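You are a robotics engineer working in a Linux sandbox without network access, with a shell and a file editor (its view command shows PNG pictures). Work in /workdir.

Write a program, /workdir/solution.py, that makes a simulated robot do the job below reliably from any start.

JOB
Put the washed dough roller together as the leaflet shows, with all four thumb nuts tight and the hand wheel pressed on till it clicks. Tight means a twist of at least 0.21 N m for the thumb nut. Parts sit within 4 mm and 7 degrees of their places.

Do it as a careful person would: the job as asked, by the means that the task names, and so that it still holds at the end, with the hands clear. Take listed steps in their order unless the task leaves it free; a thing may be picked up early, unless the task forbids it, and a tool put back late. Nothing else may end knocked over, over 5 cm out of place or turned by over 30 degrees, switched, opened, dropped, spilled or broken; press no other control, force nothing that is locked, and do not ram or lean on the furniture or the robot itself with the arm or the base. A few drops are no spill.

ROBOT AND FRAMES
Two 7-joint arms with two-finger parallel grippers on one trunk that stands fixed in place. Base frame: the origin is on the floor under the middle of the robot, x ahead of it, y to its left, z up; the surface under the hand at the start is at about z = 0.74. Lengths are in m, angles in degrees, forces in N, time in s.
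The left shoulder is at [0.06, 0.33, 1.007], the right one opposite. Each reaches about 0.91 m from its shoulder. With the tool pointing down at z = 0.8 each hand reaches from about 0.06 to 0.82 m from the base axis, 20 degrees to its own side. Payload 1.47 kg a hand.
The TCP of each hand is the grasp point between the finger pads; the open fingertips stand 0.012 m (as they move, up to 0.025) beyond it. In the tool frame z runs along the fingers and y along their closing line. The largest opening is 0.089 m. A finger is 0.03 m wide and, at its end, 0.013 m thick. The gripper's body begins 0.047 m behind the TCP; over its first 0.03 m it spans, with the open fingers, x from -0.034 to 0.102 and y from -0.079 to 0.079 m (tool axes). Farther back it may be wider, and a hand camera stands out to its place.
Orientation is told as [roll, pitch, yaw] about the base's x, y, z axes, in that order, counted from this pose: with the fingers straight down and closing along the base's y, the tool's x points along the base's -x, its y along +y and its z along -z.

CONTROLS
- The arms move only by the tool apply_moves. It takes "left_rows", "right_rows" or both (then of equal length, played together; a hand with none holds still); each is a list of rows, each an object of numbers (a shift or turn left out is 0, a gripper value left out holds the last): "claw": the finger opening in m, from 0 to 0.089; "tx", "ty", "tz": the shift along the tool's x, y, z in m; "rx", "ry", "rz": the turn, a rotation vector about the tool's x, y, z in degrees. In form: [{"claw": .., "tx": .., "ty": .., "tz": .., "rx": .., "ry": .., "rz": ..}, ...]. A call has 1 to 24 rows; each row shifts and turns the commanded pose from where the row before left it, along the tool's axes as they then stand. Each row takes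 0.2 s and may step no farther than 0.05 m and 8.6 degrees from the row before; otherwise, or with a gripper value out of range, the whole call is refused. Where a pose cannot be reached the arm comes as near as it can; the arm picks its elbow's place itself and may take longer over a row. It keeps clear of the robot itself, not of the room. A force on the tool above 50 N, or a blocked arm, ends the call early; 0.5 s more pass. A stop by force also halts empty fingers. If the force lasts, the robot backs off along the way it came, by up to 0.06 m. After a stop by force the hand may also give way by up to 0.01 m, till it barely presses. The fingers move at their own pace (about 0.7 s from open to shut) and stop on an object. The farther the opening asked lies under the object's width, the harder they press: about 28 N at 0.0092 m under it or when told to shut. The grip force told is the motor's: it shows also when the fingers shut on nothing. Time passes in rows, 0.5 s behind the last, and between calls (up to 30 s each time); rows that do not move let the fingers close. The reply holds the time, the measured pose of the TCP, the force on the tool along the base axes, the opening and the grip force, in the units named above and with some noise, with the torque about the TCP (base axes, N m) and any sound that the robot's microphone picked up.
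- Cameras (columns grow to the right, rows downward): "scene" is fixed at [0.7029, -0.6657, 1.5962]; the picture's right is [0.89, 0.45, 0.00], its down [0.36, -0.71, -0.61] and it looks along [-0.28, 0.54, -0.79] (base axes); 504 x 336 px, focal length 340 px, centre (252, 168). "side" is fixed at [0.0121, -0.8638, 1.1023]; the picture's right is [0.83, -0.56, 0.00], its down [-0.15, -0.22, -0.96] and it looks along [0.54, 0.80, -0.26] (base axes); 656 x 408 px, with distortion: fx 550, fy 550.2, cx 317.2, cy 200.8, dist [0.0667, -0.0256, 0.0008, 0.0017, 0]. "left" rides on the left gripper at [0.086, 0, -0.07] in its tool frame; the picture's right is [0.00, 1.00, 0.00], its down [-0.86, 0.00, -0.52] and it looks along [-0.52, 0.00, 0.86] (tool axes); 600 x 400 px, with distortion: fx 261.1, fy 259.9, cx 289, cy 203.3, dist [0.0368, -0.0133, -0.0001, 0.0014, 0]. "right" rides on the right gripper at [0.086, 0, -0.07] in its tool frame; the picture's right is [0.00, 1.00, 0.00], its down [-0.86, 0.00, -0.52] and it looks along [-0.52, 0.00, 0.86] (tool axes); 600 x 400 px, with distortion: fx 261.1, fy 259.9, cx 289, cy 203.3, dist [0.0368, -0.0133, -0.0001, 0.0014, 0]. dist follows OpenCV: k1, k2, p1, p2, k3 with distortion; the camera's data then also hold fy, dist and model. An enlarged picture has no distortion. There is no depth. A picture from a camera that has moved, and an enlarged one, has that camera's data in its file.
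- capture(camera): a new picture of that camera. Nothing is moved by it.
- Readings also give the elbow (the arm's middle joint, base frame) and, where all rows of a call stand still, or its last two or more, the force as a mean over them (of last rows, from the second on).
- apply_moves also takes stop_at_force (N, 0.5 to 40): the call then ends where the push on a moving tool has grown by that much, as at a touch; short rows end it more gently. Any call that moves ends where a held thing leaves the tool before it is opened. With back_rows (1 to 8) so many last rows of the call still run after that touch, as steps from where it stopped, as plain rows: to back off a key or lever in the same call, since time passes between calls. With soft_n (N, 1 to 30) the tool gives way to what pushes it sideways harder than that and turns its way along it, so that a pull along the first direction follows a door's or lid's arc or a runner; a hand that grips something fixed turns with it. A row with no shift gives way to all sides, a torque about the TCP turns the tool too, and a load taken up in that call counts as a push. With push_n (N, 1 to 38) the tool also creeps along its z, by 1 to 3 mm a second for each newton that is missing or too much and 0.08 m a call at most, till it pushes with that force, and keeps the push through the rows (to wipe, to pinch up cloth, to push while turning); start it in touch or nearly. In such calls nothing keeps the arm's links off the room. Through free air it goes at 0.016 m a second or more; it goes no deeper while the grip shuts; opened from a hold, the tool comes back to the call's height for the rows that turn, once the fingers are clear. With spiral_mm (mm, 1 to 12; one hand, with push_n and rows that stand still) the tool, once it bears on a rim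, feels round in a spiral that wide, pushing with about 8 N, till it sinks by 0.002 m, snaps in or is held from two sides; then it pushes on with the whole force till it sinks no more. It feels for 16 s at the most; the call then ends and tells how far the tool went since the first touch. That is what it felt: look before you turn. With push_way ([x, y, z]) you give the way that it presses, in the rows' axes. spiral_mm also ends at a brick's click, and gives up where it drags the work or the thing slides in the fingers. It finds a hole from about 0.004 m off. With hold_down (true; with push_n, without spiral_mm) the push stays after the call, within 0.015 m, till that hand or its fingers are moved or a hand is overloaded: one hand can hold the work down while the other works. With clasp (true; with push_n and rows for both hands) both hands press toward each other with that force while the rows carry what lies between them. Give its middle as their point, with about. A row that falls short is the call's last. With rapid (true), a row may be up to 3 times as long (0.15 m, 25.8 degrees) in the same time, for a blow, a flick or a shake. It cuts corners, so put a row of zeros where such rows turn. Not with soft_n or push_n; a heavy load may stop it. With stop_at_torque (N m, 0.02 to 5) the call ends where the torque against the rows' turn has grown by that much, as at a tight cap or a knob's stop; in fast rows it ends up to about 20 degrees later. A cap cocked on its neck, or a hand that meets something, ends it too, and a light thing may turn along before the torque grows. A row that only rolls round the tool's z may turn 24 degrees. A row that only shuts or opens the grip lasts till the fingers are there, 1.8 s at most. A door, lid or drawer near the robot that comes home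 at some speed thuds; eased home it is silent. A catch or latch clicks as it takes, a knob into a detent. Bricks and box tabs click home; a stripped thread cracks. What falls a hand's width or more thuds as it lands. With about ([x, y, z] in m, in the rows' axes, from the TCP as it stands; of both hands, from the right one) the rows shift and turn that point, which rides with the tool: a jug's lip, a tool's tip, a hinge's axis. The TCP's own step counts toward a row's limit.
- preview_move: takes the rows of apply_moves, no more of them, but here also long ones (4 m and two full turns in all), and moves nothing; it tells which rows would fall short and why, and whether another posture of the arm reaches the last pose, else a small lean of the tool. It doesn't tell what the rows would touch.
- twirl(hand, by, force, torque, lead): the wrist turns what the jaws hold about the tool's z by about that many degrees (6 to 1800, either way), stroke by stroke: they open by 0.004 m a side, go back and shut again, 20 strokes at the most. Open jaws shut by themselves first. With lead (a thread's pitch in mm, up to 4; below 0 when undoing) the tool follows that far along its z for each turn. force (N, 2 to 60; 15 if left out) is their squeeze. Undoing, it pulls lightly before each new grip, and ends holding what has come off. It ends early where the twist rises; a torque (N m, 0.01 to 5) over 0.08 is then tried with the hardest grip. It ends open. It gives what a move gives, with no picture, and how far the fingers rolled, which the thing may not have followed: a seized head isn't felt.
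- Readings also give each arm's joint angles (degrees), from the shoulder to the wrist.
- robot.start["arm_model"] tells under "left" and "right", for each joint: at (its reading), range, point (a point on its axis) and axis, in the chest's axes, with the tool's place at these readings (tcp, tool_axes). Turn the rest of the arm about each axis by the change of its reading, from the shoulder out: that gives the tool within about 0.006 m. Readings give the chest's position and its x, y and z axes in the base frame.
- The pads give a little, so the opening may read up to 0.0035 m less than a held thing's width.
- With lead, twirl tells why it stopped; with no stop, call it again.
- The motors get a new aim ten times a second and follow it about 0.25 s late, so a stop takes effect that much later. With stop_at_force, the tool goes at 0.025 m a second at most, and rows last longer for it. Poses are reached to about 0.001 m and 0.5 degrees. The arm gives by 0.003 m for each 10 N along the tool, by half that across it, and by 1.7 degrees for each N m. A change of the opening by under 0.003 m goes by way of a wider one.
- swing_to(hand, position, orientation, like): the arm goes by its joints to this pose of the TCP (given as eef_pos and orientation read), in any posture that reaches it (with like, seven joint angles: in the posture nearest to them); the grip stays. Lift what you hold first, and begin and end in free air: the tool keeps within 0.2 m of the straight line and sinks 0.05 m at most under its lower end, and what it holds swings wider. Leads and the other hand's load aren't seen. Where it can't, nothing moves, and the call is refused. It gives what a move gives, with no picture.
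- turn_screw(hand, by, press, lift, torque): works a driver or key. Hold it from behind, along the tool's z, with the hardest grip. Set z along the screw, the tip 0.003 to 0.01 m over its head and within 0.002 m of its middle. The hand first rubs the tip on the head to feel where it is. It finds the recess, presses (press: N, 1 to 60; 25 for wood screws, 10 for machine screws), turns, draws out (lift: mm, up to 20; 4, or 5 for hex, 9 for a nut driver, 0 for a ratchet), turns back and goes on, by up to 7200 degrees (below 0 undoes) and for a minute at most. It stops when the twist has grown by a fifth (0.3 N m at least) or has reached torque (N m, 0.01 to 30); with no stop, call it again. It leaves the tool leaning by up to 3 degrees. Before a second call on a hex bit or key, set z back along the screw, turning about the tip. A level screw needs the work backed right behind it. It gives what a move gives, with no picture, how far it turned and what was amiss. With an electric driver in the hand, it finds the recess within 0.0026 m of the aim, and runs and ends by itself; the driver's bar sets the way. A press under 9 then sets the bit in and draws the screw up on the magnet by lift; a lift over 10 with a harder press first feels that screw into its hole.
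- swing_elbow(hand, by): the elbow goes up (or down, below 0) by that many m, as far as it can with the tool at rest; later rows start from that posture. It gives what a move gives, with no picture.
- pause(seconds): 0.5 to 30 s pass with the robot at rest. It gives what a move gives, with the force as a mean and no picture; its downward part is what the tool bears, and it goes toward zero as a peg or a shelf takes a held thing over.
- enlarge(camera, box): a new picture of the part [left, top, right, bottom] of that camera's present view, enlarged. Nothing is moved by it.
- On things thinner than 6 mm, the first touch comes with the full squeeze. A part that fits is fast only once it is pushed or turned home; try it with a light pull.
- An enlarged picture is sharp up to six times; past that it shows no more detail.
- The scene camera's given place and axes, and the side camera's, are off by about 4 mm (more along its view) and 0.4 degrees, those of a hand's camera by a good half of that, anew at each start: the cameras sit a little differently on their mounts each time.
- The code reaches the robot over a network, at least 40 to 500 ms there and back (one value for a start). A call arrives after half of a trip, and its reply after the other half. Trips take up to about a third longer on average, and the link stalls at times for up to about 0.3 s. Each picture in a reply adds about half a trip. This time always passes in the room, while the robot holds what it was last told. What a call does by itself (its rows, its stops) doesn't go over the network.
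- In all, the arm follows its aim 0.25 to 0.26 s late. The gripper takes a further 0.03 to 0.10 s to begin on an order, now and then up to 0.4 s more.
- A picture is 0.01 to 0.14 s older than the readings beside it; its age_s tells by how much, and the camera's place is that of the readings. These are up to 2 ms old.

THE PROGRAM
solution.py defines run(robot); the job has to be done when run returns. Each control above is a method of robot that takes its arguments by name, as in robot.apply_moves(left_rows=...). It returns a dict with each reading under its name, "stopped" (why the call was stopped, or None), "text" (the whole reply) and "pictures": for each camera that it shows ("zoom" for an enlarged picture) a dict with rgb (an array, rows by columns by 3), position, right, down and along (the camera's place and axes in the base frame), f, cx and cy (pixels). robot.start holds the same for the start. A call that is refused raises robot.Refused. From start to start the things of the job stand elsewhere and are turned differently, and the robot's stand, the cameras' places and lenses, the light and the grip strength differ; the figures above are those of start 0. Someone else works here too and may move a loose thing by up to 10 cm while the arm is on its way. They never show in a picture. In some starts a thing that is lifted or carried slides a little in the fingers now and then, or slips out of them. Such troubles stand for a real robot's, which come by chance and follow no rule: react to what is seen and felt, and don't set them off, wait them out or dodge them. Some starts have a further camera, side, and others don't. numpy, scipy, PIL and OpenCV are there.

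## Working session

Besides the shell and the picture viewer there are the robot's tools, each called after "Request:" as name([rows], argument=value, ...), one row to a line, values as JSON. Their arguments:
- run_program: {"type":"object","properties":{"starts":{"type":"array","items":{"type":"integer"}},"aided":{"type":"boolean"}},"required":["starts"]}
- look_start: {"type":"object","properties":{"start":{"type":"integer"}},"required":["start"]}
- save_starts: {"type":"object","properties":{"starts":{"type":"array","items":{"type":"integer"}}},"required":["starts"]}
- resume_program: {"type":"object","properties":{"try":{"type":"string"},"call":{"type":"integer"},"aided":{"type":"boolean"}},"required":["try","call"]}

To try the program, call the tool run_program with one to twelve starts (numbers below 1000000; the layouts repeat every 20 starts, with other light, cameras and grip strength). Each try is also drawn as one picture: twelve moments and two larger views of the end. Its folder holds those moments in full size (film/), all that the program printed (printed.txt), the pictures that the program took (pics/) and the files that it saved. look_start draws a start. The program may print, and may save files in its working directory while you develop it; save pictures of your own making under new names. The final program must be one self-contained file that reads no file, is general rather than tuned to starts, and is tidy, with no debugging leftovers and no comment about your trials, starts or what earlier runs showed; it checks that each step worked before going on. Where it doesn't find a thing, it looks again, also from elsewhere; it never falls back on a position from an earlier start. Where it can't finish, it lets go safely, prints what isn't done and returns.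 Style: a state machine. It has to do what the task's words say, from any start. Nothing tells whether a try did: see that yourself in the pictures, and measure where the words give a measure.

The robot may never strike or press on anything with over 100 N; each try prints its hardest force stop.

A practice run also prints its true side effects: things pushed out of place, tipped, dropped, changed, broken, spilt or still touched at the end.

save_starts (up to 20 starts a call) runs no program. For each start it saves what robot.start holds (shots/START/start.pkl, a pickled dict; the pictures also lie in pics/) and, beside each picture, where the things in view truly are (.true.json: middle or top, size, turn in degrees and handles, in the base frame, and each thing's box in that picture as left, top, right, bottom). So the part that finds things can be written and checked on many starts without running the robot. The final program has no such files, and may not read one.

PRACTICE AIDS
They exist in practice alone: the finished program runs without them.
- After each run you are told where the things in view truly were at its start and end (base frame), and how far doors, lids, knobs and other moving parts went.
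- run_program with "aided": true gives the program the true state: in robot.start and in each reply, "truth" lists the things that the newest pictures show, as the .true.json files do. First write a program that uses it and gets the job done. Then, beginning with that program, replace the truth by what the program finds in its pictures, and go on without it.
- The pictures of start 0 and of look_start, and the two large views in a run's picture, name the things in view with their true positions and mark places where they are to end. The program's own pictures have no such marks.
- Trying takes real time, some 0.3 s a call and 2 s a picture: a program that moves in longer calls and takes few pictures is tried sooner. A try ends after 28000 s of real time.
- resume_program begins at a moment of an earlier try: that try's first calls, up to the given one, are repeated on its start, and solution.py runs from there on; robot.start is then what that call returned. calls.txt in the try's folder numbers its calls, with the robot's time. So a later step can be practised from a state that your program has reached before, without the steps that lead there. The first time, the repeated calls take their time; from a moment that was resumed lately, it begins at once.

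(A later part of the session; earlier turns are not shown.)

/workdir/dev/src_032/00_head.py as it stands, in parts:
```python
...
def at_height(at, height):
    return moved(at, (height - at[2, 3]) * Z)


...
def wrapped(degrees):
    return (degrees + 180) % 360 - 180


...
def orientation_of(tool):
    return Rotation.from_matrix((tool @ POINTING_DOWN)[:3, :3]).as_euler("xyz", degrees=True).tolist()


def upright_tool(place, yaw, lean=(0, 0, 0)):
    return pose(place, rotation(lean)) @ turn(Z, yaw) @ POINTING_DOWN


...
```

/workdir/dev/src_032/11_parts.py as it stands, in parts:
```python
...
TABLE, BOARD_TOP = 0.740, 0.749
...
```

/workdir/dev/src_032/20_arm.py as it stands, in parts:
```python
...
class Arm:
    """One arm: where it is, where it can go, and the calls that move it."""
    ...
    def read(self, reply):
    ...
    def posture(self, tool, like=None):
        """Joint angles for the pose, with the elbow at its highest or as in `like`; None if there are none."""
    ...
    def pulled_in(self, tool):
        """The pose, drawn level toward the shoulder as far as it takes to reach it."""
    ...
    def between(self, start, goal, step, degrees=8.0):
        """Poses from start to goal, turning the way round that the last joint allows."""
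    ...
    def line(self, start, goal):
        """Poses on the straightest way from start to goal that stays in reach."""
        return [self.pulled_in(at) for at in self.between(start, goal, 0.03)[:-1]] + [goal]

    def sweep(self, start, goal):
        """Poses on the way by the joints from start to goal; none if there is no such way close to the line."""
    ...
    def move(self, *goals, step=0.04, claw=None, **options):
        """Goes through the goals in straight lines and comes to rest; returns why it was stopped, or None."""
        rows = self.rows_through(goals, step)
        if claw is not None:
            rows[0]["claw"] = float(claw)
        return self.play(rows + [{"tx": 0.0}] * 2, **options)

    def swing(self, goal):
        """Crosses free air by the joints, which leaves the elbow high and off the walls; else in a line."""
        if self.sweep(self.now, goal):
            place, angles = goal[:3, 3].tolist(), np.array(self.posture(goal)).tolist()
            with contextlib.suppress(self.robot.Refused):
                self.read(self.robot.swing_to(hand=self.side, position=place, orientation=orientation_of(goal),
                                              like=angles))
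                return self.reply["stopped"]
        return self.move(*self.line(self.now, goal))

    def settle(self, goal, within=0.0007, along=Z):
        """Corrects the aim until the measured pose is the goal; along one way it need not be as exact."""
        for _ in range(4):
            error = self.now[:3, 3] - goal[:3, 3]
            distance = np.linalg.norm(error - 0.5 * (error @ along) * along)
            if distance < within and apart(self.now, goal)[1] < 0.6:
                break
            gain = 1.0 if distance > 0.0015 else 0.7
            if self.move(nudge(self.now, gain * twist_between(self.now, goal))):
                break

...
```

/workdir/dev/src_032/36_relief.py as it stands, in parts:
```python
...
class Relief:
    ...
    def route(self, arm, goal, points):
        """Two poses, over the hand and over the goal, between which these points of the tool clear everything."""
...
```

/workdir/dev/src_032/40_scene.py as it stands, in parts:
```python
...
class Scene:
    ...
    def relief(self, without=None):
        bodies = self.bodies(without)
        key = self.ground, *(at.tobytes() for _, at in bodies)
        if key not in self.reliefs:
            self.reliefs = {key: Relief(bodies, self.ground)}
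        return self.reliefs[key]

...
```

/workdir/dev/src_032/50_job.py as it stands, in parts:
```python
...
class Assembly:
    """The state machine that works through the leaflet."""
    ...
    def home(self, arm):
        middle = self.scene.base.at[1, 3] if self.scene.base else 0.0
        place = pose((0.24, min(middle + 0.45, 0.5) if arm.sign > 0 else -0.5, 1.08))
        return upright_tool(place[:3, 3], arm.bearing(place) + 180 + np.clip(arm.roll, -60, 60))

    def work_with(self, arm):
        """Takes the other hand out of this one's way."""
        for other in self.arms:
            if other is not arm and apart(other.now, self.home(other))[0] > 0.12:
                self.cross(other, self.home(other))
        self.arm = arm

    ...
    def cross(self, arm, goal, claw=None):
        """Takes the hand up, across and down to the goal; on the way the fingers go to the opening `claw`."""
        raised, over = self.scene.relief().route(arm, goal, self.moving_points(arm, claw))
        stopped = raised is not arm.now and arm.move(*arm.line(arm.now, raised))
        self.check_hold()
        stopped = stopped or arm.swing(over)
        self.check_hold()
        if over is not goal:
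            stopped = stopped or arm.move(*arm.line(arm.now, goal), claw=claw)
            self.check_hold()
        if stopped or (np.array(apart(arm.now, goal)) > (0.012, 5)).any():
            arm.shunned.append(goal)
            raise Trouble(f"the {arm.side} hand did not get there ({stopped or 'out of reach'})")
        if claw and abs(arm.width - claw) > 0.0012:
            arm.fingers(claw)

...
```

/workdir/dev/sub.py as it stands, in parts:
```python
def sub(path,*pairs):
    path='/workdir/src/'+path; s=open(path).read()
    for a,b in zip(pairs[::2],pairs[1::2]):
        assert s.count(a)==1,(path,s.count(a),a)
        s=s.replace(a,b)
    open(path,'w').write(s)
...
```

```bash
cd /workdir; cat src/34_find.py; cat dev/shim.py dev/rec.py dev/sub.py
```

```text
# ------------------------------------------------------------------ finding things in a set of views

class Chart:
    """A grid over a stretch of the table, onto which the views are laid at a chosen height."""

    def __init__(self, views, low, high, cell, known=()):
        self.views, self.low, self.cell = views, np.array(low), cell
        self.size = tuple(((np.array(high) - low) / cell).astype(int).tolist())
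        self.masks = [255 * view.free.astype(np.uint8) for view in views]
        self.hide(known)

    def hide(self, bodies):
        """Leaves out the pixels that these (shape, pose) take up."""
        for (view, mask), (shape, at) in itertools.product(zip(self.views, self.masks), bodies):
            mask[view.covered(shape.solids, at, 1)] = 0

    def places(self, cells):
        return self.low + np.asarray(cells) * self.cell

    def blend(self, height, image_of, then=np.float32):
        """The mean over the views of image_of(view), laid onto the grid; and the weight behind it."""
        total, weight = 0, 1e-3
        x, y = np.meshgrid(*(np.float32(self.low[k] + np.arange(self.size[k]) * self.cell) for k in (0, 1)))
        plane = np.array([[self.cell, 0, self.low[0]], [0, self.cell, self.low[1]], [0, 0, height]])
        flags = cv2.INTER_LINEAR | cv2.WARP_INVERSE_MAP
        for view, mask in zip(self.views, self.masks):
            eye = view.eye
            warp = view.matrix @ eye[:3, :3].T @ (plane - np.outer(eye[:3, 3], Z))
            over_x, over_y, over_z = eye[:3, 3].tolist()
            slant = cv2.magnitude(x - over_x, y - over_y) / max(over_z - float(height), 0.01)
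            share = cv2.warpPerspective(mask, warp, self.size, flags=flags) * ramp(slant, 1.5, 0.4) / 255
            laid = cv2.warpPerspective(image_of(view), warp, self.size, flags=flags, borderMode=cv2.BORDER_REPLICATE)
            total, weight = total + np.atleast_3d(then(laid)) * share[..., None], weight + share
        return (total / np.maximum(weight, 0.25)[..., None]).squeeze(), weight

    def colour(self, colour, height):
        return self.blend(height, lambda view: view.likeness(colour))[0] / 255

    def edges(self, height):
        """The edges at that height, as the cosine and sine of twice their direction, times their strength."""
        def directions(shade):
            by_x, by_y = (cv2.Scharr(shade, -1, dx, 1 - dx, scale=1 / 32) for dx in (1, 0))
            xx, xy, yy = (cv2.transform(product, np.ones((1, 3))) for product in (by_x ** 2, by_x * by_y, by_y ** 2))
            return np.dstack([yy - xx, -2 * xy]) / (xx + yy + 0.06 ** 2)[..., None]
        return cv2.GaussianBlur(self.blend(height, View.shade, directions)[0], (0, 0), 0.8)

    def peaks(self, scores, spacing, count, least):
        highest = ndimage.maximum_filter(scores, int(2 * spacing / self.cell) + 1)
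        tops = np.argwhere((scores == highest) & (scores > least))
        return tops[np.argsort(-scores[tuple(tops.T)])[:count]]

    def patches(self, mask, close, least_width):
        """The outlines of the mask's patches, with small gaps closed and narrow pieces left out."""
        for operation, size in ((cv2.MORPH_CLOSE, close), (cv2.MORPH_OPEN, least_width)):
            disc = cv2.getStructuringElement(cv2.MORPH_ELLIPSE, (int(size / self.cell) | 1,) * 2)
            mask = cv2.morphologyEx(mask.astype(np.uint8), operation, disc)
        outlines = cv2.findContours(mask, cv2.RETR_EXTERNAL, cv2.CHAIN_APPROX_SIMPLE)[0]
        return [outline for outline in outlines if cv2.contourArea(outline) * self.cell ** 2 > least_width ** 2 / 2]


def filtered(image, kernel):
    return cv2.filter2D(image, -1, kernel.astype(np.float32), borderType=cv2.BORDER_CONSTANT)


def standing(shape, turned, ground):
    """The pose, over the origin, in which the shape rests on the ground."""
    return moved(turned, (ground - carry(turned, shape.corners)[:, 2].min()) * Z)


def outline_guesses(chart, shape, resting, yaws, count):
    """Poses where the shape's outline from above meets edges and has the right colour inside."""
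    colour = shape.solids[0].colour
    points, tangents, _ = shape.outline(carry(inverse(resting), carry(resting, shape.middle) + Z))
    points, tangents = carry(resting, points), tangents @ resting[:3, :3].T
    level = np.abs(tangents[:, 2]) < 0.7
    heights = points[level, 2]
    height = heights[np.argmax((np.abs(heights - heights[:, None]) < 0.003).sum(1))]
    chosen = level & (np.abs(points[:, 2] - height) < 0.008)
    points, angles = points[chosen], 2 * np.arctan2(tangents[chosen, 1], tangents[chosen, 0])
    faces = [carry(resting, solid.corners) for solid in shape.solids if solid.colour == colour]
    faces = [face for face in faces if face[:, 2].max() > height - 0.008]
    edges, tint = chart.edges(height), chart.colour(colour, height)
    half = int(np.linalg.norm(points[:, :2], axis=1).max() / chart.cell) + 2
    top, best = np.zeros_like(tint), np.zeros_like(tint)
    for yaw in yaws:
        kernels, spin = np.zeros((3, 2 * half + 1, 2 * half + 1), np.float32), turn(Z, yaw)
        column, row = (carry(spin, points)[:, :2] / chart.cell + half).round().astype(int).T
        for kernel, wave in zip(kernels, (np.cos, np.sin)):
            np.add.at(kernel, (row, column), wave(angles + 2 * np.radians(yaw)) / len(points))
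        for face in faces:
            corners = (carry(spin, face)[:, :2] / chart.cell + half).round().astype(np.int32)
            cv2.fillConvexPoly(kernels[2], cv2.convexHull(corners), 1)
        met = filtered(edges[..., 0], kernels[0]) + filtered(edges[..., 1], kernels[1])
        scores = met * filtered(tint, kernels[2] / kernels[2].sum())
        best[scores > top], top = yaw, np.maximum(scores, top)
    return [shift(*chart.places((column, row))) @ turn(Z, best[row, column]) @ resting
            for row, column in chart.peaks(top, 0.02, count, 0.07)]


def leaning_guesses(chart, kind, relief, count):
    """Poses in any of the part's leanings, and at any height, where its edges and its colour show above the relief."""
    shape, rise, levels, bins = kind.shape, 0.006, 26, 12
    reach = np.linalg.norm(shape.half)
    pad, (columns, rows), angles = int(reach / chart.cell) + 2, chart.size, np.arange(bins) * 2 * np.pi / bins
    floor = relief.under(chart.places(np.dstack(np.mgrid[:rows, :columns][::-1])), 0.003)
    volume = np.zeros((bins + 1, levels + int(2 * reach / rise) + 2, rows + 2 * pad, columns + 2 * pad), np.uint8)
    for level in range(volume.shape[1]):
        height = TABLE + level * rise
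        met = cv2.dilate(np.float32(chart.edges(height) @ (np.cos(angles), np.sin(angles))), np.ones((2, 2)))
        layer = np.dstack([ramp(met, 0, 0.5), chart.colour(shape.solids[0].colour, height)])
        volume[:, level, pad:-pad, pad:-pad] = 100 * layer.transpose(2, 0, 1) * (floor < height)
    inner = np.vstack([(solid.middle + solid.corners[::1 + len(solid.corners) // 5]) / 2
                       for solid in shape.solids if solid.colour == shape.solids[0].colour])

    def mean(points, channels):
        cells = np.c_[(points - TABLE * Z) / (chart.cell, chart.cell, rise), channels][::1 + len(points) // 30]
        total = np.zeros((levels, rows, columns), np.uint16)
        for x, y, z, channel in cells.round().astype(int):
            total += volume[channel, z:z + levels, pad + y:pad + y + rows, pad + x:pad + x + columns]
        return total * np.float32(0.01 / max(len(cells), 1))

    top, best, starts = np.zeros((rows, columns)), np.zeros((rows, columns, 2), int), []
    for turned in kind.leanings:
        at = standing(shape, turned @ pose(-shape.middle), TABLE)
        points, tangents, _ = shape.outline(carry(inverse(at), (0, 0, TABLE + 1)))
        points, tangents = carry(at, points), tangents @ at[:3, :3].T
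        level = (np.abs(tangents[:, 2]) < 0.75) & (points[:, 2] > TABLE + 0.004)
        directions = (np.arctan2(tangents[:, 1], tangents[:, 0]) * bins / np.pi).round().astype(int) % bins
        lengthwise = np.cos(angles[directions] - angles[np.bincount(directions[level], minlength=1).argmax()]) > 0
        sides, ends = (mean(points[group], directions[group]) for group in (level & lengthwise, level & ~lengthwise))
        tint = mean(carry(at, inner), np.full(len(inner), bins))
        scores = sides * (sides if kind.rolls else ends) * tint * level.sum() ** 0.2
        better = scores.max(0) > top
        top[better] = scores[:, better].max(0)
        best[better, 0], best[better, 1] = len(starts), scores[:, better].argmax(0)
        starts.append(at)
    return [shift(*chart.places((column, row)), best[row, column, 1] * rise) @ starts[best[row, column, 0]]
            for row, column in chart.peaks(top, 0.006, count, 0.02)]


def take_on(kind, guess, views, blockers):
    """Fits a large part, starting from a rough guess; a promising fit is followed up."""
    fits = [Fit(guess)]
    for degrees in (6, 3):
        at = fits[-1].at
        axes, angles = at[:3, :3], (0 if kind.rolls else degrees, degrees, degrees)
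        loose = freedom(0.005, angles, axes, -axes @ kind.shape.middle)
        fits.append(fit(kind.shape, at, views, blockers, loose))
        if fits[-1].support < 0.15:
            break
    return max(fits, key=Fit.merit)


def patch_guesses(chart, kind, heights, count):
    """The middles of patches that have the part's colour and about its size, each with its score.

    The score is high where a patch stands alone and has what a shadow lacks:
    an edge all round it, or the wheel's red handle.
    """
    radius, scores, guesses = kind.patch / chart.cell, [], []
    half = int(2 * radius)
    distance = np.hypot(*np.mgrid[-half:half + 1, -half:half + 1]) / radius
    inner, outer = (part / part.sum() for part in (distance < 0.8, (distance > 1.4) & (distance < 1.9)))
    for height in heights:
        tint = chart.colour(kind.shape.solids[0].colour, height)
        around = filtered(tint, outer)
        scores.append(filtered(tint, inner) - around - np.sqrt(np.abs(filtered(tint ** 2, outer) - around ** 2)))
    best, top, outward = np.argmax(scores, 0), np.max(scores, 0), circle(Z, 0 * Z, 1, 24)[:, :2]
    rings = np.linspace(0.5, 1.5, 13)[:, None, None] * radius * outward
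    along_rings = -np.c_[outward[:, 0] ** 2 - outward[:, 1] ** 2, 2 * outward.prod(1)]
    layer = functools.lru_cache(functools.partial(chart.colour, RED) if kind is WHEEL else chart.edges)
    for row, column in chart.peaks(top, 1.2 * kind.patch, count, 0.12):
        height = heights[best[row, column]]
        seen = sample(layer(height), np.float32(rings + (column, row)))
        sign = np.percentile(seen, 98) if kind is WHEEL else (seen * along_rings).sum(2).max(0).mean()
        guesses.append((np.r_[chart.places((column, row)), height], (top[row, column] + sign) / 2))
    return guesses


def triangulated(views):
    """The places of the features that are seen in two of the views."""
    sift = cv2.SIFT_create(contrastThreshold=0.03)
    features = []
    for view in views:
        keys, looks = sift.detectAndCompute(cv2.cvtColor(view.rgb, cv2.COLOR_RGB2GRAY), view.free.astype(np.uint8))
        if len(keys) > 1:
            features.append((view.eye[:3, 3], view.rays([key.pt for key in keys]), looks))
    points = [np.zeros((0, 3))]
    for (eye, rays, looks), (other_eye, other_rays, other_looks) in itertools.combinations(features, 2):
        matches = cv2.BFMatcher().knnMatch(looks, other_looks, 2)
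        pairs = np.array([(best.queryIdx, best.trainIdx) for best, second in matches
                          if best.distance < 0.75 * second.distance], int).reshape(-1, 2)
        first, second = rays[pairs[:, 0]], other_rays[pairs[:, 1]]
        normal = np.cross(first, second)
        sine = np.linalg.norm(normal, axis=1) + 1e-9
        depth = (np.cross(other_eye - eye, second) * normal).sum(1) / sine ** 2
        meet = (sine > 0.15) & (np.abs(normal @ (other_eye - eye)) < 0.002 * sine) & (depth > 0.1)
        points.append((eye + first * depth[:, None])[meet])
    return np.vstack(points)


def find_leaflet(views):
    """A wedge that holds the leaning leaflet, in a list; the list is empty if no such sheet shows."""
    points = triangulated(views)
    points = points[(points[:, 2] > TABLE + 0.015) & (points[:, 2] < TABLE + 0.4)]
    if len(points) < 60:
        return []
    first, second, third = points[np.random.default_rng(0).integers(len(points), size=(3, 500))]
    normals = unit(np.cross(second - first, third - first))
    on = np.abs(points @ normals.T - (normals * first).sum(1)) < 0.004
    on &= (np.abs(normals[:, 2]) < 0.9) & (np.linalg.norm(normals, axis=1) > 0.5)
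    points = points[on[:, on.sum(0).argmax()]]
    if len(points) < 60:
        return []
    middle = points.mean(0)
    normal = np.linalg.svd(points - middle, full_matrices=False)[2][2]
    across = unit(np.cross(Z, normal))
    up = np.cross(normal, across)
    sides = np.percentile((points - middle) @ across, (2, 98)) + span(0.04)
    face = [middle + side * across + (height - middle[2]) * up / up[2]
            for side in sides for height in (TABLE, np.percentile(points[:, 2], 99) + 0.06)]
    return [Solid(face + [(x + 0.02, y, TABLE) for x, y, _ in face])]


# ================= dev shim (logging only) =================
import pickle as _pk, time as _tm, sys as _sys, traceback as _tb, resource as _rs
np.set_printoptions(suppress=True, precision=1, linewidth=200)
_KINDS = (BASE, FRAME, STEEL_ROLLER, WOODEN_ROLLER, GAP_BLOCK, TOP_BLOCK, FEED_TABLE, BAR, NUT, WHEEL)
_S = dict(t=0.0, truth=[], n=0, t0=_tm.time(), job=None, pic=0, all={})
_log = open('log.txt', 'w'); _rec = open('rec.pkl', 'wb')
def _L(*a):
    print(f"{_S['t']:7.1f} {_tm.time()-_S['t0']:5.0f} #{_S['n']}", *a, file=_log, flush=True)
def _name(shape):
    for k in _KINDS:
        if k.shape is shape: return k.name
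        if 'bulk' in k.__dict__ and k.bulk is shape: return 'bulk:' + k.name
def _vid(v):
    if not hasattr(v, 'vid'):
        v.vid = _S['pic'] = _S['pic'] + 1
        _pk.dump(('view', v.vid, dict(png=cv2.imencode('.jpg', v.rgb, [cv2.IMWRITE_JPEG_QUALITY, 98, cv2.IMWRITE_JPEG_SAMPLING_FACTOR, cv2.IMWRITE_JPEG_SAMPLING_FACTOR_444])[1].tobytes(), focal=v.focal, centre=v.centre, tool=v.tool, mount=v.camera.mount,
                 cast=v.camera.cast, side=v.camera.arm.side, opening=2 * abs(v.hand[0].solids[0].corners[:, 1]).min())), _rec)
    return v.vid
def _err(name, at):
    k = [k for k in _KINDS if k.name == name][0]
    ts = [t for t in _S['truth'] if t['name'] == ('roller base' if k is BASE else name)]
    if not ts: return ''
    c = carry(at, k.shape.middle); t = min(ts, key=lambda t: np.linalg.norm(c - t['centre']))
    if np.linalg.norm(c - t['centre']) > .03: return 'err -'
    return f"err {1000*(c-t['centre'])} yaw {(heading(at)-t['yaw']+45)%90-45:.1f} tilt {np.degrees(np.arccos(np.clip(at[2,2],-1,1))):.1f}/{t['tilt']}"
class _Proxy:
    def __init__(s, r): s._r = r; s.Refused = r.Refused; s.start = r.start
    def __getattr__(s, name):
        f = getattr(s._r, name)
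        def call(**kw):
            _S['n'] += 1
            try: r = f(**kw)
            except s.Refused as e:
                _L('   REFUSED', name, e, kw); raise
            _S['t'] = r.get('time_s', _S['t'])
            if r.get('truth') is not None and r.get('pictures'): _S['truth'] = r['truth']; _S['all'].update({(t['name'], tuple(np.round(t['centre'], 2))): t for t in r['truth']})
            h = 'left' if 'left_rows' in kw or kw.get('hand') == 'left' else 'right'
            if name == 'preview_move':
                if 'fall short' in r['text']: _L('   preview', r['text'][:300])
            elif 'time_s' in r:
                rows = kw.get(h + '_rows', []); opts = {k: v for k, v in kw.items() if 'rows' not in k}
                extra = [l for l in r['text'].split('\n') if not l.startswith(('time_s', 'left_', 'right_', 'chest', 'left joints', 'right joints', 'truth'))]
                _L(f"     {h[0]} {len(rows)}r {opts or ''} p{np.array(r[h+'_eef_pos'])*1000} o{np.array(r[h+'_orientation'])} F{np.array(r.get(h+'_mean force', r[h+'_wrist_force']))} T{r[h+'_ft_torque']} w{r[h+'_width']*1000:.1f} e{np.array(r[h+'_elbow'])*100}", *extra, 'KEY heard' if r.get('heard') else '')
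            if r.get('pictures') and name not in ('capture', 'enlarge'): _L('   (pictures in reply)', list(r['pictures']))
            return r
        return call
_fit = fit
def fit(shape, start, views, blockers, loose, wide=True):
    found = _fit(shape, start, views, blockers, loose, wide)
    who = _sys._getframe(1).f_code.co_name
    if who == "steady_or_shifted":
        who = "measure" if _sys._getframe(2).f_code.co_name == "measure" else "check"
    if who not in ('take_on', 'orient', 'find_large', 'calibrate', '<genexpr>', 'find_astray', 'take_on'):
        ids = [_vid(v) for v in views]
        _pk.dump(('fit', who, _S['n'], _name(shape), start, ids, [(_name(s), a) for s, a in blockers], loose, wide, (found.at, found.support, found.count), _S['truth']), _rec); _rec.flush()
        tw = twist_between(start, found.at)
        _L(f"  fit {who} {_name(shape)} v{ids if len(ids)<5 else len(ids)} sup {found.support:.2f} n {found.count} d{1000*(carry(found.at,shape.middle)-carry(start,shape.middle))} r{np.degrees(tw[3:])}", _err(_name(shape), found.at))
    return found
_orient = Scene.orient
def _o(self, thing, views):
    t0 = _tm.process_time(); found = _orient(self, thing, views); ids = [_vid(v) for v in views]
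    _pk.dump(('orient', _S['n'], thing.kind.name, thing.at, thing.exact, ids, [(_name(s), a) for s, a in self.bodies(thing)], (found.at, found.support, found.count), _S['truth']), _rec); _rec.flush()
    _L(f"  orient {thing.kind.name} v{ids} sup {found.support:.2f}/{found.weakest:.2f} n {found.count} d{1000*(carry(found.at,thing.kind.core)-thing.middle)} z{found.at[2,:3]*10}", _err(thing.kind.name, found.at), f'{_tm.process_time()-t0:.1f}s')
    return found
Scene.orient = _o
_read = Scene.read
def _r(self, views, wanted, *more):
    _pk.dump(('survey', _S['n'], [_vid(v) for v in views], {k.name: n for k, n in wanted.items()}, self.base and self.base.at, [LEAFLET.index(s) for s in self.fitted]), _rec); _rec.flush()
    _read(self, views, wanted, *more)
    _pk.dump(('loose', [(t.kind.name, t.at, t.exact) for t in self.loose], list(_S['all'].values())), _rec); _S['all'] = {}
    _pk.dump(('ground', cv2.imencode('.png', self.ground.heights.view(np.uint16))[1].tobytes(), self.front), _rec)
    _L('  scene', [(t.kind.name, (t.middle * 1000).round().astype(int).tolist()) for t in [self.base] + self.loose], 'front', self.front)
Scene.read = _r
def _wrap(name):
    f = getattr(Assembly, name)
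    def g(self):
        _L(name.upper(), self.part and self.part.kind.name); t0 = _tm.process_time()
        try: r = f(self)
        except Exception as e:
            _L('TROUBLE', name, repr(e)); raise
        if name == 'plan':
            p = self.plan_made
            _L(f"  plan {p.arm.side} cost {p.cost:.1f} grip p{p.grip.at[:3,3]*1000} z{p.grip.at[:3,2]} w{p.grip.width} open {p.pick.opening:.3f} pick {p.pick.cost:.1f} goal {p.goal.step.seat[:3,3]*1000 if p.goal.step else ('RELAY', p.goal.at[:3,3]*1000)} {_tm.process_time()-t0:.1f}s")
        if name == 'choose' and globals().get('STOP_AFTER', 99) <= len(self.scene.fitted): return State.FINISH
        return r
    setattr(Assembly, name, g)
for _s in State:
    if _s is not State.END: _wrap(_s.name.lower())
def run(robot):
    try: Assembly(_Proxy(robot)).run()
    except Exception:
        _L(_tb.format_exc()); print(_tb.format_exc()[-900:])
    print(f"sim {_S['t']:.0f} s, real {_tm.time()-_S['t0']:.0f} s, cpu {_tm.process_time():.0f} s, {_S['n']} calls, {_rs.getrusage(0).ru_maxrss//1000} MB")
    _log.close(); _rec.close()
"""load rec.pkl of a run"""
exec(open('/workdir/dev/off.py').read())
class Rec:
    def __init__(s,run):
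        s.run=run; s.raw={}; s.events=[]; s.cache={}
        f=open(f'/workdir/runs/{run}/rec.pkl','rb')
        while True:
            try: e=pickle.load(f)
            except Exception: break
            if e[0]=='view': s.raw[e[1]]=e[2]
            else: s.events.append(e)
    def view(s,i):
        d=s.raw[i]; v=View.__new__(View)
        v.camera=type('Cam',(),dict(mount=d['mount'],cast=d['cast'],side=d['side']))()
        v.rgb=cv2.imdecode(np.frombuffer(d['png'],np.uint8),1); v.focal=d['focal']; v.centre=d['centre']; v.tool=d['tool']
        v.size=np.array(v.rgb.shape[1::-1]); v.matrix=np.vstack([np.c_[np.diag(v.focal),v.centre],Z]); v.hand=hand_at(d['opening']),v.tool; v.likenesses={}
        return v
    def fits(s,who=None,name=None):
        for e in s.events:
            if e[0]=='fit' and who in(None,e[1]) and (name is None or e[3] in name):
                yield types.SimpleNamespace(who=e[1],n=e[2],kind=KINDS[e[3]],start=e[4],ids=e[5],blockers=bodies_of(e[6]),loose=e[7],wide=e[8],at=e[9][0],support=e[9][1],count=e[9][2],truth=e[10])
    def orients(s):
        for e in s.events:
            if e[0]=='orient': yield types.SimpleNamespace(n=e[1],kind=KINDS[e[2]],start=e[3],exact=e[4],ids=e[5],blockers=bodies_of(e[6]),at=e[7][0],support=e[7][1],count=e[7][2],truth=e[8])
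def bodies_of(l): return [(KINDS[n[5:]].bulk if n.startswith('bulk:') else KINDS[n].shape,a) for n,a in l]
def crop(v,shape,at,blockers=(),size=440,pad=.25,marks=True):
    px=v.project(carry(at,shape.corners)); lo,hi=px.min(0),px.max(0); lo=np.maximum(lo,0); hi=np.minimum(hi,v.size); c=(lo+hi)/2; h=max((hi-lo).max()*(.5+pad),10); k=size/(2*h)
    M=np.array([[k,0,size/2-k*c[0]],[0,k,size/2-k*c[1]]]); im=cv2.warpAffine(v.rgb,M,(size,size),flags=cv2.INTER_CUBIC)
    m=Marks(v,shape,at,list(blockers),.002,2000)
    if m.count>=8 and marks:
        pl,w=m.match(np.zeros(m.count),0)
        for u,ww in zip(m.pixels@M[:,:2].T+M[:,2],w/np.maximum(m.weights,.01)): cv2.circle(im,(int(u[0]*16),int(u[1]*16)),20,(0,255,255) if ww>.3 else (255,0,255),-1,cv2.LINE_AA,4)
    return im
def truth_err(kind,at,truth):
    ts=[t for t in truth if KINDS.get(t['name']) is kind]; c=carry(at,kind.shape.middle)
    d=min([c-t['centre'] for t in ts],key=np.linalg.norm,default=np.ones(3))
    return d*1000 if np.linalg.norm(d)<.03 else np.full(3,np.nan)
def sub(path,*pairs):
    path='/workdir/src/'+path; s=open(path).read()
    for a,b in zip(pairs[::2],pairs[1::2]):
        assert s.count(a)==1,(path,s.count(a),a)
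        s=s.replace(a,b)
    open(path,'w').write(s)
def between(path,a,b,new):
    path='/workdir/src/'+path; s=open(path).read()
    i=s.index(a); j=s.index(b,i+1) if b else len(s)
    open(path,'w').write(s[:i]+new+s[j:])
```

```bash
cd /workdir; cp -r src dev/src_032b; cat > /tmp/e1.py <<'EOF'
exec(open('/workdir/dev/sub.py').read())
between('20_arm.py', '    def swing(self, goal):', '    def settle(', '''    def by_joints(self, goal):
        angles = np.array(self.posture(goal)).tolist()
        self.read(self.robot.swing_to(hand=self.side, position=goal[:3, 3].tolist(), orientation=orientation_of(goal),
                                      like=angles))
        return self.reply["stopped"]

    def swing(self, goal):
        """Crosses free air by the joints, which leaves the elbow high and off the walls; else in a line."""
        if self.sweep(self.now, goal):
            with contextlib.suppress(self.robot.Refused):
                return self.by_joints(goal)
        return self.move(*self.line(self.now, goal))

    def unwind(self):
        """If the wrist has turned over, which puts much out of reach, turns it back high above the table."""
        if abs(self.angles[4]) > 90 and self.angles[5] < 0:
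            self.move(*self.line(self.now, self.pulled_in(at_height(self.now, TABLE + 0.35))))
            with contextlib.suppress(self.robot.Refused):
                self.by_joints(upright_tool(self.shoulder + (0.38, 0, 0.1), 180))

''')
sub('50_job.py', '''        raised, over = self.scene.relief().route(''', '''        if not self.grip:
            arm.unwind()
        raised, over = self.scene.relief().route(''')
EOF
python /tmp/e1.py; grep -n "def upright_tool" -A8 src/00_head.py; grep -n "^TABLE" src/*.py
cat > dev/t_flipx.py <<'EOF'

STOP_AFTER = 1
_init = Assembly.__init__
def _i(self, robot):
    _init(self, robot)
    for arm in self.arms:
        self.work_with(arm)
        g = upright_tool((0.45, arm.sign * 0.36, 1.05), 180 - arm.sign * 40); a = np.array(arm.posture(g)); a[4:] = 170, -a[5], wrapped(a[6] + 180)
        try:
            arm.read(robot.swing_to(hand=arm.side, position=g[:3, 3].tolist(), orientation=orientation_of(g), like=a.tolist()))
        except robot.Refused as e: print('refused', e)
        print('flip', arm.side, arm.angles)
        arm.move(at_height(arm.now, 0.99))
        print('low', arm.side, arm.angles)
        if arm.side == 'left':
            self.cross(arm, self.home(arm)); print('home', arm.angles)
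_unw = Arm.unwind
def _u(self):
    a = self.angles.copy(); _unw(self)
    if (a != self.angles).any(): print('UNWOUND', self.side, a, '->', self.angles, self.now[:3, 3] * 1000)
Arm.unwind = _u
EOF
./build.sh dev/shim.py dev/t_flipx.py
```

```text
108:def upright_tool(place, yaw, lean=(0, 0, 0)):
109-    return pose(place, rotation(lean)) @ turn(Z, yaw) @ POINTING_DOWN
110-
111-
112-def lean_and_yaw(tool):
113-    """Splits a tool's orientation into a lean from the vertical (a rotation vector) and a yaw in degrees."""
114-    axis = np.array([tool[1, 2], -tool[0, 2], 0.0])
115-    lean = unit(axis) * np.arctan2(np.linalg.norm(axis), -tool[2, 2])
116-    return lean, heading(rotation(-lean) @ -tool[:3, :3])
src/11_parts.py:47:TABLE, BOARD_TOP = 0.740, 0.749
2431 solution.py
```

```bash
cd /workdir; grep -v " 0r " runs/032_start271/log.txt | grep -n -E "TROUBLE|scene|SURVEY|orient" | cut -c1-260 | head -70; cat dev/surveys.py | head -40
```

```text
1:    0.0     0 #0 SURVEY None
7:   43.8   117 #22   scene [('base', [508, -39, 746]), ('side frame', [555, -177, 811]), ('side frame', [554, -247, 811]), ('steel roller', [380, 299, 769]), ('feed table', [712, 390, 754]), ('feed table', [535, 229, 762]), ('wooden roller', [456, 310, 769]),
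102:  219.3   383 #101   orient gap block v[26, 27] sup 0.66/0.58 n 286 d[-1.1 -1.4 -0.1] z[ 0.   0.2 10. ]  0.5s
133:  268.7   457 #128   orient gap block v[32, 33] sup 0.70/0.61 n 293 d[ 0.4 -0.3  0.4] z[-0. -0. 10.]  0.3s
249:  451.7   733 #225   orient top block v[50, 51] sup 0.76/0.72 n 256 d[-1.3  1.3  0.1] z[-0.2 -0.1 10. ]  0.4s
277:  496.3   798 #249   orient top block v[56, 57] sup 0.65/0.59 n 260 d[ 2.7 -1.3 -4. ] z[3.2 3.2 8.9]  0.2s
290:  512.2   821 #258 TROUBLE carry Dropped('the top block has left the fingers')
293:  513.2   822 #259 SURVEY top block
297:  553.6   876 #282   scene [('base', [508, -39, 746]), ('top bar', [616, 385, 762]), ('top bar', [616, 235, 761]), ('hand wheel', [556, -337, 775]), ('thumb nut', [388, -161, 756]), ('thumb nut', [450, -221, 756]), ('thumb nut', [446, -409, 756]), ('thumb 
299:  565.8   890 #287   orient top block v[69, 70] sup 0.62/0.37 n 286 d[-0.7  0.5  4.9] z[ 0.1 -3.1  9.5]  0.3s
370:  666.8  1034 #343 TROUBLE carry Dropped('the top bar has left the fingers')
373:  670.5  1038 #344 SURVEY top bar
377:  712.4  1117 #367   scene [('base', [507, -39, 746]), ('top bar', [810, -532, 754]), ('hand wheel', [556, -339, 775]), ('thumb nut', [450, -221, 756]), ('thumb nut', [358, -339, 756]), ('thumb nut', [388, -157, 756]), ('thumb nut', [446, -409, 756])] fron
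379:  770.1  1214 #388   scene [('base', [508, -39, 746]), ('top bar', [811, -531, 755]), ('hand wheel', [554, -339, 775]), ('thumb nut', [358, -339, 756]), ('thumb nut', [388, -157, 756]), ('thumb nut', [450, -221, 756]), ('thumb nut', [446, -409, 756])] fron
381:  809.7  1260 #393   orient top bar v[100, 101] sup 0.33/0.02 n 410 d[-7.2  1.5  2.2] z[-9.6 -0.5 -2.8]  0.3s
382:  809.7  1260 #393 TROUBLE choose Trouble('the top bar is not where it was seen')
385:  812.9  1263 #394 SURVEY top bar
387:  851.2  1335 #415   scene [('base', [508, -39, 746]), ('top bar', [527, 44, 747]), ('hand wheel', [556, -337, 775]), ('thumb nut', [388, -161, 756]), ('thumb nut', [450, -221, 756]), ('thumb nut', [446, -409, 756]), ('thumb nut', [358, -339, 756])] front 
389:  908.2  1415 #436   scene [('base', [508, -39, 746]), ('top bar', [711, 167, 753]), ('hand wheel', [556, -339, 775]), ('thumb nut', [450, -221, 756]), ('thumb nut', [388, -161, 756]), ('thumb nut', [446, -409, 756]), ('thumb nut', [358, -339, 756])] front
391:  937.8  1438 #440   orient top bar v[122, 123] sup 0.34/0.25 n 427 d[ -2.1 -10.8   0.8] z[ 9.4 -0.2 -3.4]  0.5s
392:  937.8  1438 #440 TROUBLE choose Trouble('the top bar is not where it was seen')
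395:  941.2  1440 #441 SURVEY top bar
397:  982.7  1556 #462   scene [('base', [508, -39, 746]), ('top bar', [337, -660, 791]), ('hand wheel', [552, -339, 775]), ('thumb nut', [360, -341, 756]), ('thumb nut', [446, -409, 756]), ('thumb nut', [390, -159, 756]), ('thumb nut', [450, -221, 756])] fron
399: 1035.1  1643 #483   scene [('base', [508, -39, 746]), ('top bar', [335, -661, 788]), ('hand wheel', [554, -339, 775]), ('thumb nut', [390, -159, 756]), ('thumb nut', [450, -221, 756]), ('thumb nut', [446, -409, 756]), ('thumb nut', [358, -339, 756])] fron
401: 1071.6  1677 #487   orient top bar v[144, 145] sup 0.30/0.01 n 427 d[ 0.1 -3.3 -0.9] z[6.9 0.1 7.3]  0.5s
402: 1071.6  1677 #487 TROUBLE choose Trouble('the top bar is not where it was seen')
405: 1074.9  1680 #488 SURVEY top bar
407: 1113.3  1767 #509   scene [('base', [508, -39, 746]), ('top bar', [615, -38, 743]), ('hand wheel', [556, -339, 775]), ('thumb nut', [450, -221, 756]), ('thumb nut', [358, -339, 756]), ('thumb nut', [388, -157, 756]), ('thumb nut', [446, -409, 756])] front
409: 1168.7  1876 #530   scene [('base', [508, -39, 746]), ('top bar', [624, -33, 745]), ('hand wheel', [554, -339, 775]), ('thumb nut', [358, -339, 756]), ('thumb nut', [388, -157, 756]), ('thumb nut', [446, -409, 756]), ('thumb nut', [450, -221, 756])] front
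411: 1203.1  1906 #534   orient top bar v[166, 167] sup 0.57/0.18 n 387 d[-9.3 -3.9  7.2] z[10.  -0.  -0.8]  0.3s
412: 1203.1  1906 #534 TROUBLE choose Trouble('the top bar is not where it was seen')
415: 1206.3  1909 #535 SURVEY top bar
417: 1243.5  1978 #556   scene [('base', [507, -39, 746]), ('top bar', [798, -508, 772]), ('hand wheel', [554, -337, 775]), ('thumb nut', [388, -161, 756]), ('thumb nut', [450, -221, 756]), ('thumb nut', [444, -409, 756]), ('thumb nut', [358, -339, 756])] fron
419: 1299.4  2096 #577   scene [('base', [507, -39, 746]), ('top bar', [547, -113, 738]), ('hand wheel', [554, -339, 775]), ('thumb nut', [388, -161, 756]), ('thumb nut', [450, -221, 756]), ('thumb nut', [444, -409, 756]), ('thumb nut', [358, -341, 756])] fron
422: 1327.7  2132 #582   orient top bar v[188, 189] sup 0.37/0.08 n 318 d[-1.7 -1.   2.1] z[2.9 0.4 9.6]  0.5s
423: 1327.7  2132 #582 TROUBLE choose Trouble('the top bar is not where it was seen')
426: 1331.0  2135 #583 SURVEY top bar
428: 1371.6  2202 #604   scene [('base', [507, -39, 746]), ('top bar', [739, 155, 822]), ('hand wheel', [552, -339, 775]), ('thumb nut', [358, -341, 756]), ('thumb nut', [388, -159, 756]), ('thumb nut', [444, -409, 756]), ('thumb nut', [450, -221, 756])] front
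430: 1420.2  2276 #625   scene [('base', [508, -39, 746]), ('top bar', [617, -50, 752]), ('hand wheel', [554, -339, 775]), ('thumb nut', [388, -159, 756]), ('thumb nut', [450, -221, 756]), ('thumb nut', [444, -409, 756]), ('thumb nut', [358, -339, 756])] front
432: 1443.5  2298 #629   orient top bar v[210, 211] sup 0.53/0.23 n 242 d[-0.8  1.3 -7.7] z[-9.1  4.  -1.2]  0.3s
436: 1443.5  2302 #629 TROUBLE clear Trouble('there is no way to bring the top bar to its seat')
439: 1450.9  2309 #630 SURVEY top bar
441: 1489.6  2383 #651   scene [('base', [508, -39, 746]), ('top bar', [742, 110, 876]), ('hand wheel', [556, -339, 775]), ('thumb nut', [452, -221, 756]), ('thumb nut', [360, -341, 756]), ('thumb nut', [390, -157, 756]), ('thumb nut', [446, -409, 756])] front
443: 1541.0  2460 #672   scene [('base', [508, -39, 746]), ('top bar', [508, -132, 755]), ('hand wheel', [554, -339, 775]), ('thumb nut', [360, -341, 756]), ('thumb nut', [390, -157, 756]), ('thumb nut', [450, -221, 756]), ('thumb nut', [446, -409, 756])] fron
445: 1565.8  2481 #676   orient top bar v[232, 233] sup 0.39/0.06 n 442 d[ -3.1   0.3 -11.1] z[ 0.8  0.6 10. ]  0.6s
446: 1565.8  2481 #676 TROUBLE choose Trouble('the top bar is not where it was seen')
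449: 1569.3  2484 #677 SURVEY top bar
451: 1605.3  2533 #698   scene [('base', [507, -39, 746]), ('top bar', [631, 312, 760]), ('hand wheel', [556, -337, 775]), ('thumb nut', [388, -161, 756]), ('thumb nut', [450, -221, 756]), ('thumb nut', [446, -409, 756]), ('thumb nut', [358, -339, 756])] front
453: 1618.0  2549 #702   orient top bar v[244, 245] sup 0.67/0.54 n 327 d[ 0.   0.9 -2.2] z[10.   0.1  0.7]  0.4s
471: 1655.7  2608 #720   orient top bar v[247, 248] sup 0.64/0.59 n 352 d[-0.1  0.2  1.5] z[-0. 10. -0.]  0.3s
490: 1690.5  2658 #739   orient top bar v[250, 251] sup 0.74/0.71 n 369 d[0.2 0.3 0.6] z[  0.2   0.  -10. ]  0.2s
522: 1736.7  2728 #767   orient thumb nut v[256, 257] sup 0.61/0.56 n 162 d[ 0.2  1.8 -0.2] z[-0.4 -0.1 10. ]  0.2s
570: 1845.5  3002 #810   orient thumb nut v[262, 263] sup 0.63/0.62 n 165 d[-0.4 -0.5  0.3] z[-0.2 -0.1 10. ]  0.3s
583: 1862.8  3026 #819 TROUBLE carry Dropped('the thumb nut has left the fingers')
586: 1865.2  3029 #820 SURVEY thumb nut
590: 1906.8  3088 #843   scene [('base', [508, -39, 746]), ('hand wheel', [556, -339, 775]), ('thumb nut', [492, -179, 756]), ('thumb nut', [358, -339, 756]), ('thumb nut', [446, -409, 756])] front 0.3015
593: 1917.1  3100 #848   orient thumb nut v[275, 276] sup 0.54/0.49 n 215 d[-2.4 -0.7  0.2] z[  0.2  -0.2 -10. ]  0.2s
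617: 1956.9  3164 #867   orient thumb nut v[278, 279] sup 0.65/0.57 n 180 d[-0.2 -0.4 -0.2] z[ 0.1 10.   0.1]  0.3s
620: 1960.9  3168 #868 TROUBLE plan Trouble('the right hand did not get there (out of reach)')
623: 1961.9  3169 #869 SURVEY thumb nut
633: 1992.5  3211 #886   scene [('base', [507, -39, 746]), ('hand wheel', [554, -339, 775]), ('thumb nut', [358, -341, 756]), ('thumb nut', [446, -409, 756]), ('thumb nut', [410, -249, 756])] front 0.2985
638: 2003.4  3225 #891   orient thumb nut v[285, 286] sup 0.66/0.58 n 170 d[3.8 2.4 6.6] z[1.6 9.9 0.2]  0.3s
641: 2008.6  3233 #892 TROUBLE plan Trouble('the right hand did not get there (out of reach)')
644: 2009.6  3234 #893 SURVEY thumb nut
653: 2038.8  3274 #910   scene [('base', [508, -39, 746]), ('hand wheel', [554, -335, 775]), ('thumb nut', [358, -339, 756]), ('thumb nut', [442, -409, 756]), ('thumb nut', [412, -247, 756])] front 0.2985
658: 2050.7  3289 #915   orient thumb nut v[293, 294] sup 0.67/0.57 n 168 d[1.8 0.6 7.3] z[-0.4 10.   0.1]  0.3s
661: 2054.0  3293 #916 TROUBLE plan Trouble('the right hand did not get there (out of reach)')
664: 2055.0  3294 #917 SURVEY thumb nut
672: 2084.4  3338 #932   scene [('base', [508, -39, 746]), ('hand wheel', [558, -339, 775]), ('thumb nut', [358, -341, 756]), ('thumb nut', [446, -411, 756]), ('thumb nut', [410, -247, 756])] front 0.3015
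677: 2095.0  3350 #937   orient thumb nut v[300, 301] sup 0.67/0.59 n 168 d[4.7 0.6 6.6] z[ 0.2 10.   0.2]  0.4s
"""all recorded first surveys: yields (name, views, truth) with fresh nominal cameras"""
exec(open('/workdir/dev/rec.py').read())
class Cam:
    def __init__(s,cast,side): s.mount,s.cast,s.side=CAMERA_MOUNT,cast,side
def first_surveys(which=None):
    for path in SURVEY_FILES:
        name=path.split('/')[-2]
        if which and name not in which: continue
        arms,views,truth=load(path); yield name,[a.camera.first for a in arms.values()]+views,truth
    for d in sorted(glob.glob('/workdir/runs/*/rec.pkl')):
        run=d.split('/')[-2]
        if run[:3]<'018' or (which and run not in which): continue
        R=Rec(run); e=[e for e in R.events if e[0]=='survey']
        if not e: continue
        views=[R.view(i) for i in e[0][2]]; cams={}
        for v in views: v.camera=cams.setdefault(v.camera.side,Cam(v.camera.cast,v.camera.side))
        truth={}
        for f in list(R.fits())[:1]:
            for t in f.truth: truth[(t['name'],tuple(t['centre']))]=t
        del R
        yield run,views,list(truth.values())
def mvec(m):
    m=inverse(CAMERA_MOUNT)@m; return np.r_[m[:3,3]*1000,np.degrees(rotation_vector(m[:3,:3]))]
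```

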